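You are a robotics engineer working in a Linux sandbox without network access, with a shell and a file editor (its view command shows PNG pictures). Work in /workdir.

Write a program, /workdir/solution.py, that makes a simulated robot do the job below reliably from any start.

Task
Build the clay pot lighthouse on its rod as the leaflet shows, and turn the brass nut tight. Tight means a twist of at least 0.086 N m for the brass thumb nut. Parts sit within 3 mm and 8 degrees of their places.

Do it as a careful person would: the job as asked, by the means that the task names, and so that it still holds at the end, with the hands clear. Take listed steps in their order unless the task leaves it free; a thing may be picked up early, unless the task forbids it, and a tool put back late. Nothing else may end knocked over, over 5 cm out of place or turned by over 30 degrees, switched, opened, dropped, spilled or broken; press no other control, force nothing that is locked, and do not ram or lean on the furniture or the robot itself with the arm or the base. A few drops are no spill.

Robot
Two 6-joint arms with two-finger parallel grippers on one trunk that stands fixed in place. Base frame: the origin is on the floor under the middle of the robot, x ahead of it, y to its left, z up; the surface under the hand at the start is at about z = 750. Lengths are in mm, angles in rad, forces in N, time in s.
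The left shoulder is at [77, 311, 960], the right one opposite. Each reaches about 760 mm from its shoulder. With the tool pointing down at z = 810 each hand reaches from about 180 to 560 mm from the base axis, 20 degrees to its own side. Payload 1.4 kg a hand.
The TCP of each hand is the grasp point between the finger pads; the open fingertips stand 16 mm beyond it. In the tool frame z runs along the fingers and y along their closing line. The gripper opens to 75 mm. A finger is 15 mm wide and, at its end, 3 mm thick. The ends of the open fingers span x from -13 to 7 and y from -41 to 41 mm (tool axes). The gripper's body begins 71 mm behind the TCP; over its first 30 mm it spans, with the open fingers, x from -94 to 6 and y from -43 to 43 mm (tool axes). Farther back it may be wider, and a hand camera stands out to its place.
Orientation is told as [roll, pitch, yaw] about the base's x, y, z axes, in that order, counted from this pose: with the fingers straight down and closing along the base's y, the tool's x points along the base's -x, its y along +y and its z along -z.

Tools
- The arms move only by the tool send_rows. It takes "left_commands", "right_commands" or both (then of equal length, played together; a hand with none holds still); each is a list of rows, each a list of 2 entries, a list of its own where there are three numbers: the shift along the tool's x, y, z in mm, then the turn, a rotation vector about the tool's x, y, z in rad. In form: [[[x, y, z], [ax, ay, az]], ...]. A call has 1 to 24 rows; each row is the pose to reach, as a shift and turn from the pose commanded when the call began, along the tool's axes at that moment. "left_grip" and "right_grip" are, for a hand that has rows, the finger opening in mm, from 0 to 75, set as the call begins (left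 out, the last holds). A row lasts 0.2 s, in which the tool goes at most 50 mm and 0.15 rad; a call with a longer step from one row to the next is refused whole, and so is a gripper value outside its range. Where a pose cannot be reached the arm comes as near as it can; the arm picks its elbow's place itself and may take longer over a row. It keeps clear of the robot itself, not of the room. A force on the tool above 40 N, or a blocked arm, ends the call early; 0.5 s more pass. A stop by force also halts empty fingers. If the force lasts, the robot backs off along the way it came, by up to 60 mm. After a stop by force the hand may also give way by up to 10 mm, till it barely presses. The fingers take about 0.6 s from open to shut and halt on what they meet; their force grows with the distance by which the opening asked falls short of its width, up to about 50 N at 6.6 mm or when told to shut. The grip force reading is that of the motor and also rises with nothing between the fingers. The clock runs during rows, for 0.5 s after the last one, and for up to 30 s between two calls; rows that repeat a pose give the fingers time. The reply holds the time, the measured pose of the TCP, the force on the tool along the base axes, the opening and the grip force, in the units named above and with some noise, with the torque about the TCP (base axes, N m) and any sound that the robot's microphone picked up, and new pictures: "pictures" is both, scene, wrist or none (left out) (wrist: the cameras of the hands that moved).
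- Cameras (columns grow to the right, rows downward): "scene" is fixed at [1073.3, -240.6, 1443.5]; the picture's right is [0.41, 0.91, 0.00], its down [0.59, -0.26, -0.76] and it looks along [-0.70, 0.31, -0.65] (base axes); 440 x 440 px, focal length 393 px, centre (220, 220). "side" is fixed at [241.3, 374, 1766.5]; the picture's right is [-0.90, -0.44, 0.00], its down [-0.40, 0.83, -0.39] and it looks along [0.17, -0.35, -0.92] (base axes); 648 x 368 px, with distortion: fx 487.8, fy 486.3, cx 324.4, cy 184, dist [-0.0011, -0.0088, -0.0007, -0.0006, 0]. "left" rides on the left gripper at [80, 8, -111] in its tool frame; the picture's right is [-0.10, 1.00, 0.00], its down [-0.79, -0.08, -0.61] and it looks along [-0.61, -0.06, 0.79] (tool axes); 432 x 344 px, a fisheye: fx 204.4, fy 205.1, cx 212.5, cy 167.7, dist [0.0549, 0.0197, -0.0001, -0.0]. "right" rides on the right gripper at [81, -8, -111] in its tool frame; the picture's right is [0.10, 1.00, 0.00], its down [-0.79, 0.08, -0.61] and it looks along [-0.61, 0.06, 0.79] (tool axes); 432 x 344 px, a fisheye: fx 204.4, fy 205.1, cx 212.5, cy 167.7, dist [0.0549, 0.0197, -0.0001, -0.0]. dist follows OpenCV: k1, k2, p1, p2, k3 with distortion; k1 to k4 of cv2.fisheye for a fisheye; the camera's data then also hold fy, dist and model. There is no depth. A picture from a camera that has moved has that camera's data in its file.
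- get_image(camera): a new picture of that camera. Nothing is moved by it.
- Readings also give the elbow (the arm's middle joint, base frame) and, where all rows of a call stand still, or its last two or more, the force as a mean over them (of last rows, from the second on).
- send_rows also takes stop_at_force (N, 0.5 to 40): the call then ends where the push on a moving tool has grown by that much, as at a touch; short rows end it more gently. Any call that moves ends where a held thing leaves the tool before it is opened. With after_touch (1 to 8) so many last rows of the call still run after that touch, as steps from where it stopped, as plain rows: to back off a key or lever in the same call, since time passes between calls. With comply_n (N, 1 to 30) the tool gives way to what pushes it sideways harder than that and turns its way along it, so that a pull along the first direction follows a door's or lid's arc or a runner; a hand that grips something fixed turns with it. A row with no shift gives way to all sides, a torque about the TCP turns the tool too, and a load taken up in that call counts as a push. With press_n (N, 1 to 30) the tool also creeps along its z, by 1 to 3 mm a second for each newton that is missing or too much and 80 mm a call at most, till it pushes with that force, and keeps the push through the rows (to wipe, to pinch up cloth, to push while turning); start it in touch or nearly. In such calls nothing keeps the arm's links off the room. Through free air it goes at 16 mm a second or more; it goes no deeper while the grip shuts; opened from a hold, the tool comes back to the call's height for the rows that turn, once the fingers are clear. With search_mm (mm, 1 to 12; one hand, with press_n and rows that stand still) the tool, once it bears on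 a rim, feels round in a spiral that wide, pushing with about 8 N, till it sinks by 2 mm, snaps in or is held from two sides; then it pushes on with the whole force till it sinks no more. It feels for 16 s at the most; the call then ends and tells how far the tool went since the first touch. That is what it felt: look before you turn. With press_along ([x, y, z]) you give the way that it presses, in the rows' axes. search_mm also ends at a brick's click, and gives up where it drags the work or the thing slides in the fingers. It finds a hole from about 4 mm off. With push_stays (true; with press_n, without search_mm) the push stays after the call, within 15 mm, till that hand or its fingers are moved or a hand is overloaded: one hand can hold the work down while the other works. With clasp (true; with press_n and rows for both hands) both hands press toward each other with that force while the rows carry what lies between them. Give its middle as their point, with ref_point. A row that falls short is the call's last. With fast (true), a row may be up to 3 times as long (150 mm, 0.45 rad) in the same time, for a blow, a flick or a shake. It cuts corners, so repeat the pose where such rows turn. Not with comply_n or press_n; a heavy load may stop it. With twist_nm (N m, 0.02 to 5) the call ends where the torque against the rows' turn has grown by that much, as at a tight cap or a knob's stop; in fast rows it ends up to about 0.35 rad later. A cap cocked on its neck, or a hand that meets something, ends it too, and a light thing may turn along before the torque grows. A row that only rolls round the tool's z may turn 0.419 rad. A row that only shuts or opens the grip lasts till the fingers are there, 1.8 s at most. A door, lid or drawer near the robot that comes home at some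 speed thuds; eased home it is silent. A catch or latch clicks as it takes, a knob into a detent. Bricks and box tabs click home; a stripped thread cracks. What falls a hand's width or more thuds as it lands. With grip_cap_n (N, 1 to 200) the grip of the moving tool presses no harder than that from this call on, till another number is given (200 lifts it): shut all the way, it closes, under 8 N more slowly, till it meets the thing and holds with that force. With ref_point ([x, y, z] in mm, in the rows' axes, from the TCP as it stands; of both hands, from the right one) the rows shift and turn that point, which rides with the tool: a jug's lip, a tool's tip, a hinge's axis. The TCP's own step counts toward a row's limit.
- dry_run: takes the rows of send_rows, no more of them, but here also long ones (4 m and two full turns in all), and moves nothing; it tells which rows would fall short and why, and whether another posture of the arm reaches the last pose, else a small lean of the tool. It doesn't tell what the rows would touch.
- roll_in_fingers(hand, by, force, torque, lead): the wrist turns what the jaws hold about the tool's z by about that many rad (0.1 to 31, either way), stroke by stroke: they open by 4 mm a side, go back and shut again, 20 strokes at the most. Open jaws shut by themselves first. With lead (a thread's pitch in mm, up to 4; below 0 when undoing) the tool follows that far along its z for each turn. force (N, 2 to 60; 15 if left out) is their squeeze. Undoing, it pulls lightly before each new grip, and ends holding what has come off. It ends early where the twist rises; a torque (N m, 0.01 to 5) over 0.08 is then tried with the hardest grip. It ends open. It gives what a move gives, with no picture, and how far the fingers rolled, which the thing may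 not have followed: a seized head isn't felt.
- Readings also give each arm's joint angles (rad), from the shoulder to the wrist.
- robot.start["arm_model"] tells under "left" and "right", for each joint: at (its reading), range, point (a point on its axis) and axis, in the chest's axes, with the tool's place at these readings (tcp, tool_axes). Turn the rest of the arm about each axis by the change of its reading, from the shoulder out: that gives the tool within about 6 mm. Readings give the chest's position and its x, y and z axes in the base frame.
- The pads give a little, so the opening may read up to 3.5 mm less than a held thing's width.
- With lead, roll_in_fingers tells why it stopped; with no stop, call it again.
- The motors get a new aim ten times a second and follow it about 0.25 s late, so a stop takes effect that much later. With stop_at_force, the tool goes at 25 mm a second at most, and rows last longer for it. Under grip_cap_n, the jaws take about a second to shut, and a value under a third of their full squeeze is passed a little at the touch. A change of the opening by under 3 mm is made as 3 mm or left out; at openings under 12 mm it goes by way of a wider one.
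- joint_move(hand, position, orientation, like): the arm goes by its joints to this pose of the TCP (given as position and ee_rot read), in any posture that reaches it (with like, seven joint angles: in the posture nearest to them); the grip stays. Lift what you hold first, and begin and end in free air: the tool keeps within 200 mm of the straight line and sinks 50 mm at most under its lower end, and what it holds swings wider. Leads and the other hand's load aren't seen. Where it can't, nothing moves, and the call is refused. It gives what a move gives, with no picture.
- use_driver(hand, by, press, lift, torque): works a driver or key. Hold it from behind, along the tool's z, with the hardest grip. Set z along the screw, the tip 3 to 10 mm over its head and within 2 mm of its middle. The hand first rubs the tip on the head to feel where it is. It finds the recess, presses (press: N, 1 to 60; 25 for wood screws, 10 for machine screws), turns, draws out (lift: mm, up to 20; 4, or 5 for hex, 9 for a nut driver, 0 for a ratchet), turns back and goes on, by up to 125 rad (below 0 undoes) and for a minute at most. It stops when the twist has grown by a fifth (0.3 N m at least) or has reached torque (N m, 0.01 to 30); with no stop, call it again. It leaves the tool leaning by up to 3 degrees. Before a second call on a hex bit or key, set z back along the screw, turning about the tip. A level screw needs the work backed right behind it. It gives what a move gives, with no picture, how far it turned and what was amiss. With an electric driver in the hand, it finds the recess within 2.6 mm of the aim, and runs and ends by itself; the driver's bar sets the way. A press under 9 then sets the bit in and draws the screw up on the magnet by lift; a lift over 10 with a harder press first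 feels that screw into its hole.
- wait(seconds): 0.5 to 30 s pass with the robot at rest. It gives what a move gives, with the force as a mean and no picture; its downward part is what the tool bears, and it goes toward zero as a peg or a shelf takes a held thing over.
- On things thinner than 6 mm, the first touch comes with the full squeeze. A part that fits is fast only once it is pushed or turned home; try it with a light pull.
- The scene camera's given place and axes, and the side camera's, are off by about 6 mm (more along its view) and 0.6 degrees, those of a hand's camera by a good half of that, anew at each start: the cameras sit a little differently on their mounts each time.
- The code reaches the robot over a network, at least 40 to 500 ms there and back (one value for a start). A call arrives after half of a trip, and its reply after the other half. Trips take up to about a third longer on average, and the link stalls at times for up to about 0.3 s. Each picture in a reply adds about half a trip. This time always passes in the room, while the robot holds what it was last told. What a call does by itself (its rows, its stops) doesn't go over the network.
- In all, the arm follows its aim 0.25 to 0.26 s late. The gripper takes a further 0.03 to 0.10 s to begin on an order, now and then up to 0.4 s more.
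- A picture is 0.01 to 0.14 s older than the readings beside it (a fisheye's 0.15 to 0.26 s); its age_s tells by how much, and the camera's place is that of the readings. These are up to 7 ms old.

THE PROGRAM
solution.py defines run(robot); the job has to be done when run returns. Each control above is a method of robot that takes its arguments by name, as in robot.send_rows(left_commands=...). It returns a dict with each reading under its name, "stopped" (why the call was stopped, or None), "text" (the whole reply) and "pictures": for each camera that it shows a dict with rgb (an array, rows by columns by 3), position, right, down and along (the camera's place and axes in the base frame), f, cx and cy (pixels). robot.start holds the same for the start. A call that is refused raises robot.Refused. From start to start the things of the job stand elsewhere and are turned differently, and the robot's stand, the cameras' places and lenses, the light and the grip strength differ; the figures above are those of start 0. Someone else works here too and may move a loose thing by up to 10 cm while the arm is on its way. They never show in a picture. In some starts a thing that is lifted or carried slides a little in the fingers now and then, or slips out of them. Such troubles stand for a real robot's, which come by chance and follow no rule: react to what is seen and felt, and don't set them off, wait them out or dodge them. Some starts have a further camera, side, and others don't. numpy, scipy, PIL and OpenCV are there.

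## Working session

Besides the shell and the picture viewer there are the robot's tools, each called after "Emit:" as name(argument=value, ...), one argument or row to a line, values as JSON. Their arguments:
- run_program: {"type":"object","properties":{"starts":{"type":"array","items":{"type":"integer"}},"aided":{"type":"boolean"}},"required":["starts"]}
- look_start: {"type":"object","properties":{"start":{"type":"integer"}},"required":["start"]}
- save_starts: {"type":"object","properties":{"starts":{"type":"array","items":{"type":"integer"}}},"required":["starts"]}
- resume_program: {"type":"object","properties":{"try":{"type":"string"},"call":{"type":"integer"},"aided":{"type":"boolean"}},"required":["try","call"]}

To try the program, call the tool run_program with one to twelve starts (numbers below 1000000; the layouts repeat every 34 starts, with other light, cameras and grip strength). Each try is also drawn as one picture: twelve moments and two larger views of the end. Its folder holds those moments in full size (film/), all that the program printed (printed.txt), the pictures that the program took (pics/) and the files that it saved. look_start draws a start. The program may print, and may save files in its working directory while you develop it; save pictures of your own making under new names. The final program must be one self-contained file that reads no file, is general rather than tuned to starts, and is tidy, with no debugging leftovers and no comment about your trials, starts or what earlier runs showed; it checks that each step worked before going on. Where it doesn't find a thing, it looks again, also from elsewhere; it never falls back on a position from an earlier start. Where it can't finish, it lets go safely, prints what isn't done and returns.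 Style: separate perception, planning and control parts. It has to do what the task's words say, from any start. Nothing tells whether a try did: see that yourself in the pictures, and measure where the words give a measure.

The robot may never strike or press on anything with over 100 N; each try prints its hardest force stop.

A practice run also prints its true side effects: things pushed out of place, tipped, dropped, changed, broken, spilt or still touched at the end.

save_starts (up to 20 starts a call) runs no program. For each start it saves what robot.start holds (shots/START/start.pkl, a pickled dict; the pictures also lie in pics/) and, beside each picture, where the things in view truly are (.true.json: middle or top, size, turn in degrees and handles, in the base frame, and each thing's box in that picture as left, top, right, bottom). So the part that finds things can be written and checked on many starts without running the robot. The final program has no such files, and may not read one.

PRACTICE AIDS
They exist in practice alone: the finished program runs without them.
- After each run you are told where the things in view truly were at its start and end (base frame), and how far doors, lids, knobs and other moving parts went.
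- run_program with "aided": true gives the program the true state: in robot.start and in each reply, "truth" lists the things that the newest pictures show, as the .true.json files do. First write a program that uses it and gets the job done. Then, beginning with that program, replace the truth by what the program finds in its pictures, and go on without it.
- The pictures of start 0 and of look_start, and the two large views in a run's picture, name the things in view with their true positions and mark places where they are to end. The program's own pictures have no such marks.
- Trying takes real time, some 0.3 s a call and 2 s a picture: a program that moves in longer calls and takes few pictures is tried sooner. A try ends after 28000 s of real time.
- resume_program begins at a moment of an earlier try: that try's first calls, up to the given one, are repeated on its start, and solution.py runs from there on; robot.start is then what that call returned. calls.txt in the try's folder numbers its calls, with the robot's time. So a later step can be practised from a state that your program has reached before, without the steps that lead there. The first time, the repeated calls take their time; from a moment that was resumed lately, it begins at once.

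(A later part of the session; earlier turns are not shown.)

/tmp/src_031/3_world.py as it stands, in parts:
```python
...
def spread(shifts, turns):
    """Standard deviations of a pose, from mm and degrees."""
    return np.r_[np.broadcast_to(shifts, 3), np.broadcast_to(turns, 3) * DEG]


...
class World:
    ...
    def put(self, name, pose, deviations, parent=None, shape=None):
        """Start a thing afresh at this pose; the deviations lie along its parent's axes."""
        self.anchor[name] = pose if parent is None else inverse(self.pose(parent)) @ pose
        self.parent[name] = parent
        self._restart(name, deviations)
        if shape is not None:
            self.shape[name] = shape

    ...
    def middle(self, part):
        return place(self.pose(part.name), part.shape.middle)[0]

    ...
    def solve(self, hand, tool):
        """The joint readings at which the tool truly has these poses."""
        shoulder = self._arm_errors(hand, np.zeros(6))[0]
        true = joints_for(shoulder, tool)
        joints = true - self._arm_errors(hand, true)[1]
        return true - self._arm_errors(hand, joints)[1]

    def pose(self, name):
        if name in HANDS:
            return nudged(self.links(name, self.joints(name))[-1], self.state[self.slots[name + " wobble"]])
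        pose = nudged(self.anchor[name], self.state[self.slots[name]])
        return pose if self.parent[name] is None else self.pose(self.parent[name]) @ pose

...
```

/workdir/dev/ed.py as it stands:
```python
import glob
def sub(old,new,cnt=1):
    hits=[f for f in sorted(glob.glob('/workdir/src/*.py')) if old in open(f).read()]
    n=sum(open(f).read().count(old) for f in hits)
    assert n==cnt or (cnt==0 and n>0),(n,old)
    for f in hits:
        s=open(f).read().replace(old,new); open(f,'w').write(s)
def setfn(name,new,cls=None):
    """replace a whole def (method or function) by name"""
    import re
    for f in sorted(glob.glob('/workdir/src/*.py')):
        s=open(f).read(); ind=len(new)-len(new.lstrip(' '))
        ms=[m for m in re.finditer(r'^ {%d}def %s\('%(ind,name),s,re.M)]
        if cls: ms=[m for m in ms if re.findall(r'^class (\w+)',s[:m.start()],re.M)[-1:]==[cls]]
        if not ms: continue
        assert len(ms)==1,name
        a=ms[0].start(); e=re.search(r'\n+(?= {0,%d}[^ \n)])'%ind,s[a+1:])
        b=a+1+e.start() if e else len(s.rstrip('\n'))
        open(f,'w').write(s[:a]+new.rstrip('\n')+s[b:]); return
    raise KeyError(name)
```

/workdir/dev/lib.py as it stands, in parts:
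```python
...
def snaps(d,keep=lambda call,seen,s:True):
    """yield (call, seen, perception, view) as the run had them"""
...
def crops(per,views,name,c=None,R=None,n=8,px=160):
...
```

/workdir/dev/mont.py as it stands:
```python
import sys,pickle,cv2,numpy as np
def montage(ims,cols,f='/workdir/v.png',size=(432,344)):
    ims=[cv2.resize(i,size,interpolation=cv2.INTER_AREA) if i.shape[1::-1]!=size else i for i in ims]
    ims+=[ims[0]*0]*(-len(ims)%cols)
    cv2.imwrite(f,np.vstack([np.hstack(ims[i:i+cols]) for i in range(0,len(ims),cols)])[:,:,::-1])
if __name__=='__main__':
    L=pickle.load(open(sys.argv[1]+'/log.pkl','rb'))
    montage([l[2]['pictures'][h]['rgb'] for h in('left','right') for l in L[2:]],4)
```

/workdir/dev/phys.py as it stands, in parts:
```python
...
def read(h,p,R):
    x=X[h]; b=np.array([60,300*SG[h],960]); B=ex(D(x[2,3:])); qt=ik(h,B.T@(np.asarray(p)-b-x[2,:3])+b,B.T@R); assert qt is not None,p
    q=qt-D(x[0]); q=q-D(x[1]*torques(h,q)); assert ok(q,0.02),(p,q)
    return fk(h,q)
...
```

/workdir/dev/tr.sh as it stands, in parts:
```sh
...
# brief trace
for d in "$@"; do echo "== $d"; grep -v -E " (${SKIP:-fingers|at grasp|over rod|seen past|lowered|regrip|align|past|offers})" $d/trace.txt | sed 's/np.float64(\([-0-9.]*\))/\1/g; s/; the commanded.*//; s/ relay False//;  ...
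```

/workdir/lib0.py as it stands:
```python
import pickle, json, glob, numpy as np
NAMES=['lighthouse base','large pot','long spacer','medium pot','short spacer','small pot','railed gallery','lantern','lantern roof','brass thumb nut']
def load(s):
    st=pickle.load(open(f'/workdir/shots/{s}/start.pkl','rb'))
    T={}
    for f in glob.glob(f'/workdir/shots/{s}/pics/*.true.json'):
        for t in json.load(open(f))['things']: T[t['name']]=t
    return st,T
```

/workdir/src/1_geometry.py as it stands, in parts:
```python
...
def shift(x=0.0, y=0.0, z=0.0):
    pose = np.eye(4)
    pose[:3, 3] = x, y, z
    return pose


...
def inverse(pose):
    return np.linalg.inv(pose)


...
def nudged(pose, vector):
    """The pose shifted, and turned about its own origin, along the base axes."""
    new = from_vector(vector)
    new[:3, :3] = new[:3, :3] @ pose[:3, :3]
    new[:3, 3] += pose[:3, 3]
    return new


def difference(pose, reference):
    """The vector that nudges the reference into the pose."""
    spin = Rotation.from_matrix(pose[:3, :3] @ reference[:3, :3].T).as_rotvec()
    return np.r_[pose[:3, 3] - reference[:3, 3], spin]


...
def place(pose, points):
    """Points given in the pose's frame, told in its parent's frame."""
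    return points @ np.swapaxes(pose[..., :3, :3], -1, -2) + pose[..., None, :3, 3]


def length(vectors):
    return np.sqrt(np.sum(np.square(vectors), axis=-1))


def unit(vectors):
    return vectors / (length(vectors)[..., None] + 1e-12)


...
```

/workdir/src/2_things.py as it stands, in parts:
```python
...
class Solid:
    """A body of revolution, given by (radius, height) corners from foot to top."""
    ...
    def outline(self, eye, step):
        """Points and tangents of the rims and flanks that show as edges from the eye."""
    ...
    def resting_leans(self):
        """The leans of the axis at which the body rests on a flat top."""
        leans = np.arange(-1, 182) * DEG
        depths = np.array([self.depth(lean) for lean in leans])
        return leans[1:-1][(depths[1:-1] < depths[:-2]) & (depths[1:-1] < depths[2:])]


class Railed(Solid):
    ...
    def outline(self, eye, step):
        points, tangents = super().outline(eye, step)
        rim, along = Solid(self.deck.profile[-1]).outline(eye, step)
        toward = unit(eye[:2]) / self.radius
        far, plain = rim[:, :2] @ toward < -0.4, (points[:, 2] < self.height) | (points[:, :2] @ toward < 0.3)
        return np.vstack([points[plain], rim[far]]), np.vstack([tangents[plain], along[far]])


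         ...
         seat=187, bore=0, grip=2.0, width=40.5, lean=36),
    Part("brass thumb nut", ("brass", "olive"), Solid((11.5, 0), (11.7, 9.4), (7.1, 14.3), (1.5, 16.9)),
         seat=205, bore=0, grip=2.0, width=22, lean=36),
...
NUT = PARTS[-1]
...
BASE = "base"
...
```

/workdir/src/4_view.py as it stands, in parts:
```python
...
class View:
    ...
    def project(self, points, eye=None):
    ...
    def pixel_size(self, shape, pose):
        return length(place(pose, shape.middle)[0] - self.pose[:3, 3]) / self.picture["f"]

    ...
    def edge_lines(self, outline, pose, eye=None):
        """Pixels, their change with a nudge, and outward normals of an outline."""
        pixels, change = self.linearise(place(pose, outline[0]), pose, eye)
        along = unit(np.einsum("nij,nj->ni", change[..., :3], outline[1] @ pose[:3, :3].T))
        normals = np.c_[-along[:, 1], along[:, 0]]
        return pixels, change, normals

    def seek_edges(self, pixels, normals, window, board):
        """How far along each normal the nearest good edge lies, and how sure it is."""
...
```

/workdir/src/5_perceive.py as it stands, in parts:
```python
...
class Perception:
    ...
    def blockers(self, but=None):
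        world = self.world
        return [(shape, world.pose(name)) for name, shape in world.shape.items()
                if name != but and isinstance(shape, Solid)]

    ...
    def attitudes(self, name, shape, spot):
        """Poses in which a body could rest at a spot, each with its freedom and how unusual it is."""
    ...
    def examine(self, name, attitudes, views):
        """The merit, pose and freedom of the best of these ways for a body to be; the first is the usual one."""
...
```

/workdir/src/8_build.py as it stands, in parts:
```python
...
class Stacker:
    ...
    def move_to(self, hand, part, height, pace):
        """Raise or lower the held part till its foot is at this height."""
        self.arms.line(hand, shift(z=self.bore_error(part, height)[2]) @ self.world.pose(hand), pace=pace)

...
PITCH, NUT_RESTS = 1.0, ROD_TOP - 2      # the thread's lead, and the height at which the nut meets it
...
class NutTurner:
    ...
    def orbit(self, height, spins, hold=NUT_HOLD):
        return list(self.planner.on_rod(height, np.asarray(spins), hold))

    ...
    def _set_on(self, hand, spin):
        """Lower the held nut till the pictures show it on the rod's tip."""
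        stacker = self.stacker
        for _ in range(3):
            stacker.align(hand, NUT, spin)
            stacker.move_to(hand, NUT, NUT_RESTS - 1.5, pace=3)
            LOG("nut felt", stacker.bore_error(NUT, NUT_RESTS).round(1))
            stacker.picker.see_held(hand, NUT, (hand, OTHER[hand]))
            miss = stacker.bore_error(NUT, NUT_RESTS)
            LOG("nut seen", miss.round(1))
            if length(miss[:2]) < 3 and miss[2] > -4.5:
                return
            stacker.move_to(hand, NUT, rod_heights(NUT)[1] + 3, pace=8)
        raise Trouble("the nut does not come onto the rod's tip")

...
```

View /workdir/v.png

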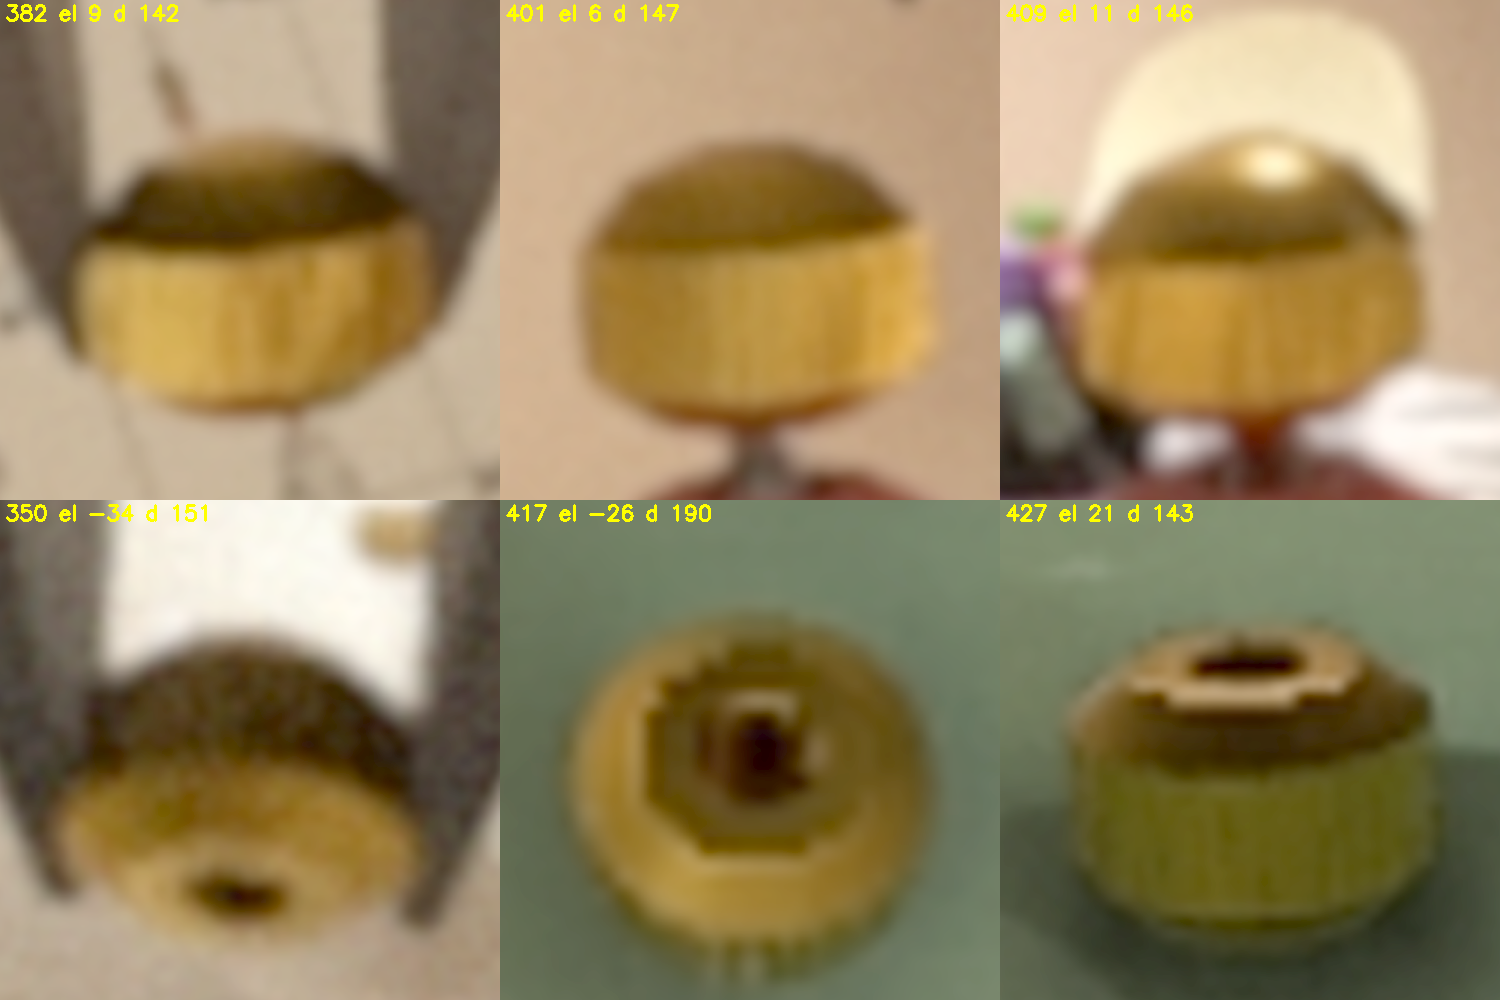

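```bash
cd /workdir && cat dev/t_shape.py | head -60; cat dev/t_conf.py; grep -n "NUT" src/*.py | cut -c1-170
```

```text
exec(open('/workdir/dev/lib.py').read())
import collections
data=collections.defaultdict(list); tones=collections.defaultdict(list)
for d in sys.argv[1:]:
    for call,seen,per,v in snaps(d):
        w=per.world
        for n in seen:
            sh=SHAPES[n]; p=w.pose(n); bl=per.blockers(n); px=v.pixel_size(sh,p)
            sk,share=v.skin(sh,p,bl)
            if len(sk)>=3 and sh.radius/px>5: tones[n].append((px,v.hand is not None,v.sample(v.tones,v.project(sk)[:,None])[:,0],place(inverse(p),sk)[:,2]))
            if v.hand and px<(1.0 if n!=BASE else 1.5):
                data[n].append((v,p,bl,w.parent[n],d))
                if len(data[n])>40: data[n].pop(np.random.randint(40))
pickle.dump(dict(tones),open('/tmp/tones.pkl','wb'))
for n,items in data.items():
    prof=(STAND if n==BASE else SHAPES[n]).profile.copy(); prof0=prof.copy(); m=len(prof); P=[it[1].copy() for it in items]
    for it in range(5):
        sh=Solid(*prof); H=np.eye(2*m)/1.5**2; H[1,1]=1e6; g=-H@(prof-prof0).ravel(); back=[]; res=[]
        for k,(v,p0,bl,par,d) in enumerate(items):
            p=P[k]; o=v.outline(sh,p,bl)
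            if len(o[0])<15: back.append(None); continue
            pix,ch,nr=v.edge_lines(o,p); c=v.project(place(p,sh.middle)); nr*=np.where(np.sum(nr*(pix-c),1)<0,-1,1)[:,None]
            off,sure=v.seek_edges(pix,nr,3 if it<2 else 2,False)
            rz=np.c_[np.hypot(o[0][:,0],o[0][:,1]),o[0][:,2]]; W=np.zeros((len(rz),m)); best=np.full(len(rz),9e9)
            for i in range(m-1):
                e=prof[i+1]-prof[i]; s=np.clip((rz-prof[i])@e/(e@e),0,1); dd=length(prof[i]+s[:,None]*e-rz); b=dd<best-1e-6
                W[b]=0; W[b,i]=1-s[b]; W[b,i+1]=s[b]; best[b]=dd[b]
            Jn=np.einsum('ni,nij->nj',nr,ch); rad=unit(o[0]*(1,1,0))@p[:3,:3].T
            A=(W[:,:,None]*np.c_[np.sum(Jn[:,:3]*rad,1),Jn[:,:3]@p[:3,2]][:,None]).reshape(len(rz),-1)
            wt=sure/(1+(off/1.0)**2)**2/0.5**2/4
            sd=spread((1.5,1.5,0.3 if par is None else 1.5),0.5 if par is None else 2)
            B=np.c_[Jn,nr]; pri=np.diag(1/np.r_[sd,.5,.5]**2); Hb=B.T@(B*wt[:,None])+pri; gb=B.T@(wt*off)-pri@np.r_[difference(p,p0),0,0]
            C=A.T@(B*wt[:,None]); Hi=np.linalg.inv(Hb)
            H+=A.T@(A*wt[:,None])-C@Hi@C.T; g+=A.T@(wt*off)-C@Hi@gb; back.append((Hi,gb,C)); res.append(np.mean(np.minimum(2*sure,1)*np.exp(-(off/.9)**2)))
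        dx=np.linalg.solve(H,g); prof+=dx.reshape(m,2); prof[:,1]=np.maximum.accumulate(prof[:,1]+np.arange(m)*1e-3)
        for k,b in enumerate(back):
            if b: P[k]=nudged(P[k],(b[0]@(b[1]-b[2].T@dx))[:6])
        if it==0: r0=np.mean(res)
    print(n,len(items),'fit %.2f -> %.2f'%(r0,np.mean(res)),prof.round(1).tolist())
exec(open('/workdir/dev/lib.py').read())
import re
for d in sys.argv[1:]:
    calls={}
    for l in open(d+'/trace.txt'):
        m=re.match(r'(\d+)/\d+ confirm (.*) merit (\S+) near (\S+) axis \[(.*?)\] was .* off \[(.*)\]',l)
        if m: calls[int(m[1])]=(m[2],float(m[3]),float(m[4]),np.array(m[5].split(),float),np.array(m[6].split(),float))
    for call,seen,per,v in snaps(d,lambda c,s,_:c in calls):
        name,mer,near,ax,off=calls[call]; w=per.world; sh=SHAPES[name]; bl=per.blockers(name)
        p=pose_along(ax,place(w.pose(name),sh.middle)[0]+off)@shift(*-sh.middle); p=per._settle_pose(sh,p,spread(1,1),[v],bl); o=v.outline(sh,p,bl)
        if len(o[0])<8: continue
        (e,own,ar),s,n=v.rate(sh,COLOURS[name],p,STILL,bl); f=v.measure(sh,o,p,v.pose,2)[2]
        print(f"{f:.2f} e {e[0]:.2f} own {own[0]:.2f} ar {ar[0]:.2f} n {n} merit {mer} near {near}",d[-8:],call,name)
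src/2_things.py:211:NUT = PARTS[-1]
src/5_perceive.py:285:            if part.bore or part is NUT:       # these may rest on the rod's tip
src/6_plan.py:13:NUT_HOLD = shift(-3.5, 0, 14) @ attitude(0, 42 * DEG)
src/6_plan.py:224:        if part is NUT:
src/6_plan.py:403:        space = Space(self.world, hand, NUT.width, ignore=[NUT.name], fingers=False)
src/6_plan.py:404:        tools = np.stack([self.on_rod(height, self.HEADINGS, NUT_HOLD) for height in (NUT.seat - 4, ROD_TOP + 16)], 1)
src/8_build.py:448:PITCH, NUT_RESTS = 1.0, ROD_TOP - 2      # the thread's lead, and the height at which the nut meets it
src/8_build.py:462:    def orbit(self, height, spins, hold=NUT_HOLD):
src/8_build.py:471:        return self.world.pose(NUT.name)[2, 3] - BOARD_TOP
src/8_build.py:477:            stacker.align(hand, NUT, spin)
src/8_build.py:478:            stacker.move_to(hand, NUT, NUT_RESTS - 1.5, pace=3)
src/8_build.py:479:            LOG("nut felt", stacker.bore_error(NUT, NUT_RESTS).round(1))
src/8_build.py:480:            stacker.picker.see_held(hand, NUT, (hand, OTHER[hand]))
src/8_build.py:481:            miss = stacker.bore_error(NUT, NUT_RESTS)
src/8_build.py:485:            stacker.move_to(hand, NUT, rod_heights(NUT)[1] + 3, pace=8)
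src/8_build.py:491:        spin = stacker.bring_over_rod(hand, NUT)
src/8_build.py:493:        hold, spins = self.planner.hold_of(hand, NUT), self.spins(spin, spin - 100 * DEG)
src/8_build.py:494:        joints = world.solve(hand, np.array(self.orbit(NUT_RESTS, spins, hold)))
src/8_build.py:497:        LOG("nut down", stacker.bore_error(NUT, NUT_RESTS).round(1), "first turn", np.degrees(spin - spins[-1]).round())
src/8_build.py:498:        self.arms.press_through(hand, self.orbit(NUT_RESTS - 0.7, np.r_[spins, spins[-1]], hold), [3] * len(spins) + [0])
src/8_build.py:500:        stacker.let_go(hand, NUT, NUT_RESTS)
src/8_build.py:502:        stacker.check_seat(hand, NUT, NUT_RESTS)
src/8_build.py:511:            busy = np.array(self.orbit(NUT_RESTS, np.linspace(left, right, 7)[[3, 0, 1, 2, 4, 5, 6]]))
src/8_build.py:513:            self.pilot.travel(hand, self.orbit(NUT_RESTS + 30, [left]), opening=open_width(NUT.width))
src/8_build.py:514:            if self.scout.check_base(self.scout.look(OTHER[hand], hand, first=[BASE, NUT.name])[1]):
src/8_build.py:520:        self.arms.line(hand, *poses, *then, pace=9, opening=NUT.width + 20, wait=True)
src/8_build.py:531:        world.loosen(NUT.name, spread((0.2, 0.2, 0.3), (0.5, 0.5, 0)))
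src/8_build.py:532:        seen = self.scout.look(OTHER[hand], hand, first=[BASE, NUT.name])[1]
src/8_build.py:533:        LOG("regrip", error().round(1), "nut", (inverse(world.pose(BASE)) @ world.pose(NUT.name))[:3, 3].round(1), [[n in names for n in (NUT.name, BAS
src/8_build.py:534:        if not any(names & {BASE, NUT.name} for names in seen):
src/8_build.py:538:        if abs(world.opening[hand] - NUT.width) > 4.5:
src/8_build.py:545:        while self.turned < 2 * np.pi * (NUT_RESTS - NUT.seat) / PITCH:
src/8_build.py:551:            world.anchor[NUT.name] = shift(z=-descent) @ world.anchor[NUT.name]
src/8_build.py:590:        self.arms.line(hand, shift(z=30) @ self.world.pose(hand), pace=12, opening=open_width(NUT.width), wait=True)
src/8_build.py:601:                self.stacker.check_seat(hand, NUT, NUT_RESTS)
src/8_build.py:632:            elif part is NUT:
```

```bash
cd /workdir && cat > dev/t_nut.py <<'EOF'
exec(open('/workdir/dev/lib.py').read())
items=[]; n=NUT.name; rng=np.random.default_rng(0)
for d in sys.argv[1:]:
    mine=[]
    for call,seen,per,v in snaps(d,lambda c,seen,s:n in seen and (c%3==0 or s['parent'][n]!=BASE)):
        w=per.world; p=w.pose(n); px=v.pixel_size(NUT.shape,p)
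        if v.hand and px<1.15 and (w.parent[n] is not None or (p[2,2]>.999 and '119' not in d)):
            v.likeness_maps={}; v.tones=v.tensor=v.greenness=None
            mine.append((v,p@shift(z=0 if w.parent[n] is None else -1.5),per.blockers(n),w.parent[n],d,call))
    on=[m for m in mine if m[3]==BASE]; items+=[m for m in mine if m[3]!=BASE]+on[:4]
print(len(items),[sum(m[3]==k for m in items) for k in (None,BASE,'left','right')])
prof=np.array([(7.3,0),(11.5,2.5),(11.5,11.4),(7.1,15.7),(1.5,17.8)]); prof0=prof.copy(); m=len(prof); P=[it[1].copy() for it in items]
for it in range(7):
    sh=Solid(*prof); H=np.eye(2*m)/1.0**2; H[1,1]=1e6; g=-H@(prof-prof0).ravel(); back=[]; res=[]
    for k,(v,p0,bl,par,d,call) in enumerate(items):
        p=P[k]; o=v.outline(sh,p,bl)
        if len(o[0])<15: back.append(None); continue
        pix,ch,nr=v.edge_lines(o,p); c=v.project(place(p,sh.middle)); nr*=np.where(np.sum(nr*(pix-c),1)<0,-1,1)[:,None]
        off,sure=v.seek_edges(pix,nr,3 if it<2 else 2,False)
        rz=np.c_[np.hypot(o[0][:,0],o[0][:,1]),o[0][:,2]]; W=np.zeros((len(rz),m)); best=np.full(len(rz),9e9)
        for i in range(m-1):
            e=prof[i+1]-prof[i]; s=np.clip((rz-prof[i])@e/(e@e),0,1); dd=length(prof[i]+s[:,None]*e-rz); b=dd<best-1e-6
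            W[b]=0; W[b,i]=1-s[b]; W[b,i+1]=s[b]; best[b]=dd[b]
        Jn=np.einsum('ni,nij->nj',nr,ch); rad=unit(o[0]*(1,1,0))@p[:3,:3].T
        A=(W[:,:,None]*np.c_[np.sum(Jn[:,:3]*rad,1),Jn[:,:3]@p[:3,2]][:,None]).reshape(len(rz),-1)
        wt=sure/(1+(off/1.0)**2)**2/0.5**2/4
        sd=spread((2,2,0.3 if par is None else 2),0.5 if par is None else 3)
        B=np.c_[Jn,nr]; pri=np.diag(1/np.r_[sd,.5,.5]**2); Hb=B.T@(B*wt[:,None])+pri; gb=B.T@(wt*off)-pri@np.r_[difference(p,p0),0,0]
        C=A.T@(B*wt[:,None]); Hi=np.linalg.inv(Hb)
        H+=A.T@(A*wt[:,None])-C@Hi@C.T; g+=A.T@(wt*off)-C@Hi@gb; back.append((Hi,gb,C)); res.append(np.mean(np.minimum(2*sure,1)*np.exp(-(off/.9)**2)))
    dx=np.linalg.solve(H,g); prof+=dx.reshape(m,2)
    for k,b in enumerate(back):
        if b: P[k]=nudged(P[k],(b[0]@(b[1]-b[2].T@dx))[:6])
    print('fit %.2f'%np.mean(res),prof.round(2).tolist())
for k in (None,BASE,'left','right'):
    D=np.array([(inverse(it[1]@shift(z=0 if k is None else 1.5))@p)[:3,3] for it,p in zip(items,P) if it[3]==k]); print(k,'new foot in old frame',D[:,2].mean().round(2),D[:,2].std().round(2))
EOF
python3 dev/t_nut.py runs/037_start1* runs/036_start12* 2>&1 | tail -20
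```

```text
140 [42, 40, 14, 44]
fit 0.44 [[7.3, -0.0], [11.56, 2.19], [11.52, 11.22], [6.93, 15.77], [1.43, 17.81]]
fit 0.56 [[7.23, -0.0], [11.55, 2.09], [11.56, 11.2], [6.83, 15.84], [1.38, 17.85]]
fit 0.62 [[7.13, -0.0], [11.54, 2.06], [11.58, 11.2], [6.79, 15.88], [1.33, 17.86]]
fit 0.63 [[7.02, -0.0], [11.53, 2.04], [11.59, 11.18], [6.76, 15.89], [1.29, 17.85]]
fit 0.64 [[6.91, -0.0], [11.53, 2.03], [11.61, 11.17], [6.75, 15.9], [1.24, 17.85]]
fit 0.65 [[6.78, -0.0], [11.52, 2.0], [11.62, 11.14], [6.74, 15.89], [1.2, 17.83]]
fit 0.65 [[6.63, -0.0], [11.52, 1.97], [11.62, 11.11], [6.73, 15.87], [1.17, 17.8]]
None new foot in old frame -0.1 0.06
base new foot in old frame -1.51 0.32
left new foot in old frame -1.87 0.37
right new foot in old frame -1.76 0.46
```

```bash
cd /workdir && cat > /tmp/e3.py <<'EOF'
import sys; sys.path.insert(0,'/workdir/dev')
from ed import *
sub('''Solid((11.5, 0), (11.7, 9.4), (7.1, 14.3), (1.5, 16.9))''','''Solid((7, 0), (11.5, 2), (11.6, 11.2), (6.8, 15.9), (1.3, 17.9))''')
sub('NUT_HOLD = shift(-3.5, 0, 14)','NUT_HOLD = shift(-3.5, 0, 15.6)')
sub('stacker.move_to(hand, NUT, NUT_RESTS - 1.5, pace=3)','stacker.move_to(hand, NUT, NUT_RESTS - 3, pace=3)')
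sub('miss[2] > -4.5:','miss[2] > -3.5:')
sub('self.orbit(NUT_RESTS - 0.7,','self.orbit(NUT_RESTS - 2.3,')
sub('''        if part is NUT:
            for ahead in (3, 6, 9):
                cost += 3 * np.isinf(np.roll(cost, ahead))
''','''        if part is NUT:       # it needs room for a first turn, and a level finger hides it from the other hand
            for steps in (3, 6, 9):
                cost += 3 * np.isinf(np.roll(cost, steps))
            cost += 25 * (hold[2, 2] > -0.4)
''')
EOF
python3 /tmp/e3.py; cat > dev/t_nut2.py <<'EOF'
exec(open('/workdir/dev/lib.py').read())
import re
print('leans',np.degrees(NUT.shape.resting_leans()))
n=NUT.name; ims=[]
for d in sys.argv[1:]:
    calls={}
    for l in open(d+'/trace.txt'):
        m=re.match(r'(\d+)/\d+ confirm (brass.*) merit (\S+) near (\S+) axis \[(.*?)\] was .* off \[(.*)\]',l)
        if m: calls[int(m[1])]=(np.array(m[5].split(),float),np.array(m[6].split(),float))
    scene=None
    for call,seen,per,v in snaps(d,lambda c,s,_:c in calls or c+1 in calls):
        if call not in calls: scene=v; continue
        w=per.world; per.tumbled.add(n); mid=w.middle(NUT); bl=per.blockers(n); res={}
        A=list(per.attitudes(n,NUT.shape,mid))
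        for tag,lo,hi in (('up',.99,2),('tilt',.3,.99),('lie',-.3,.3),('cone',-.95,-.3),('inv',-2,-.95)):
            B=[a for a in A if lo<a[0][2,2]<hi]
            if B: res[tag]=per.examine(n,B,[v,scene])
        best=max(res,key=lambda k:res[k][0])
        print(d[-8:],call,'then',calls[call][0],'now',best,{k:round(r[0],2) for k,r in res.items()},(place(res[best][1],NUT.shape.middle)[0]).round(1),res[best][1][:3,2].round(2))
        w.put(n,res[best][1],np.zeros(6)); im=crops(per,[v],n,n=1,px=200).copy(); cv2.putText(im,'%d %s'%(call,best),(5,15),0,.5,(255,255,0),1); ims.append(im)
ims+=[ims[0]*0]*(-len(ims)%7); cv2.imwrite('v.png',np.vstack([np.hstack(ims[i:i+7]) for i in range(0,len(ims),7)])[...,::-1])
EOF
python3 dev/t_nut2.py runs/037_start1* runs/036_start12* 2>&1 | sed 's/np.float64//g' | tail -40
```

```text
leans [  0.  90. 160. 180.]
start119 338 then [ 0.05 -0.63  0.77] now tilt {'up': (0.76), 'tilt': (0.91), 'lie': (0.68), 'cone': (0.66), 'inv': (0.56)} [ 441.9 -276.   762.6] [ 0.06 -0.59  0.81]
start119 410 then [0. 0. 1.] now up {'up': (0.96), 'lie': (0.88), 'cone': (0.8), 'inv': (0.88)} [375.6 -49.4 768. ] [0. 0. 1.]
start119 414 then [ 0.06 -1.    0.  ] now up {'up': (1.03), 'lie': (0.86), 'cone': (0.74), 'inv': (0.93)} [378.  -53.  768.1] [ 0. -0.  1.]
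start119 417 then [-0.04 -0.42 -0.91] now inv {'up': (0.97), 'lie': (0.91), 'cone': (0.89), 'inv': (0.98)} [374.5 -48.  767.9] [-0. -0. -1.]
start119 421 then [-0. -0.  1.] now up {'up': (1.04), 'lie': (0.77), 'cone': (0.95), 'inv': (0.98)} [374.5 -47.7 768. ] [ 0. -0.  1.]
start119 425 then [ 0. -0.  1.] now up {'up': (1.01), 'lie': (0.84), 'cone': (0.75), 'inv': (0.91)} [377.5 -52.9 768. ] [ 0. -0.  1.]
start119 436 then [ 0. -0.  1.] now up {'up': (0.99), 'lie': (0.84), 'cone': (0.74), 'inv': (0.93)} [373.  -43.2 768.1] [ 0. -0.  1.]
start119 439 then [ 0. -0. -1.] now up {'up': (0.98), 'lie': (0.83), 'cone': (0.73), 'inv': (0.91)} [373.6 -43.1 768. ] [0. 0. 1.]
start119 443 then [ 0.01  0.02 -1.  ] now up {'up': (1.07), 'lie': (0.76), 'cone': (0.93), 'inv': (1.02)} [368.  -42.4 767.9] [ 0. -0.  1.]
start119 459 then [ 0.88  0.47 -0.07] now lie {'up': (0.86), 'lie': (0.95), 'cone': (0.73), 'inv': (0.74)} [400.2 -92.  770.4] [ 0.9   0.44 -0.02]
start119 538 then [ 0.35 -0.94  0.01] now up {'up': (0.83), 'lie': (0.83), 'cone': (0.75), 'inv': (0.68)} [382.8 -55.  768. ] [ 0. -0.  1.]
start119 541 then [ 0. -0.  1.] now lie {'up': (0.86), 'lie': (0.87), 'cone': (0.72), 'inv': (0.74)} [383.2 -56.1 769.1] [ 0.44 -0.9  -0.  ]
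start119 545 then [-0. -0.  1.] now up {'up': (0.9), 'lie': (0.8), 'cone': (0.74), 'inv': (0.78)} [385.2 -59.7 768. ] [-0. -0.  1.]
start119 555 then [ 0.  0. -1.] now up {'up': (0.98), 'lie': (0.84), 'cone': (0.76), 'inv': (0.93)} [381.  -45.8 768.1] [ 0. -0.  1.]
start125 332 then [ 0. -0.  1.] now up {'up': (0.95), 'tilt': (0.61), 'lie': (0.86), 'cone': (0.75), 'inv': (0.77)} [ 575.3 -169.8  767.9] [-0. -0.  1.]
start128 338 then [0. 0. 1.] now up {'up': (1.02), 'lie': (0.85), 'cone': (0.76), 'inv': (0.73)} [360.2 150.  768.1] [-0.  0.  1.]
start132 360 then [-0.  0.  1.] now up {'up': (1.01), 'tilt': (0.7), 'lie': (0.89), 'cone': (0.76), 'inv': (0.81)} [ 246.4 -168.   768.1] [-0. -0.  1.]
start133 344 then [-0.  0.  1.] now up {'up': (1.0), 'tilt': (0.73), 'lie': (0.79), 'cone': (0.77), 'inv': (0.85)} [251.  93. 768.] [-0.  0.  1.]
start135 309 then [0. 0. 1.] now up {'up': (0.95), 'lie': (0.82), 'cone': (0.73), 'inv': (0.7)} [295.8 -88.3 768. ] [ 0. -0.  1.]
start135 330 then [ 0.06  0.05 -1.  ] now up {'up': (0.93), 'lie': (0.71), 'cone': (0.9), 'inv': (0.9)} [437.2 -10.4 768. ] [-0. -0.  1.]
start135 353 then [ 0.87 -0.5   0.  ] now lie {'up': (0.84), 'lie': (0.93), 'cone': (0.66), 'inv': (0.7)} [352.6 -73.6 769.5] [ 0.83 -0.56 -0.01]
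start136 345 then [ 0. -0.  1.] now up {'up': (1.05), 'lie': (0.86), 'cone': (0.8), 'inv': (0.8)} [439.9 216.9 768. ] [-0. -0.  1.]
start143 370 then [ 0. -0.  1.] now up {'up': (1.04), 'lie': (0.85), 'cone': (0.75), 'inv': (0.81)} [ 536.3 -156.2  768. ] [ 0. -0.  1.]
start122 303 then [-0. -0.  1.] now up {'up': (1.01), 'lie': (0.89), 'cone': (0.75), 'inv': (0.79)} [569.9  19.3 768. ] [-0. -0.  1.]
start124 413 then [0.7  0.02 0.72] now tilt {'up': (0.71), 'tilt': (0.97), 'lie': (0.8), 'cone': (0.75), 'inv': (0.75)} [641.8  82.6 762.8] [0.66 0.02 0.75]
start124 416 then [0.74 0.02 0.67] now tilt {'up': (0.74), 'tilt': (0.96), 'lie': (0.8), 'cone': (0.73), 'inv': (0.72)} [641.3  82.5 762.8] [0.69 0.03 0.72]
start126 319 then [-0.  0.  1.] now up {'up': (1.0), 'lie': (0.86), 'cone': (0.72), 'inv': (0.73)} [ 344.7 -185.4  768.1] [0. 0. 1.]
```

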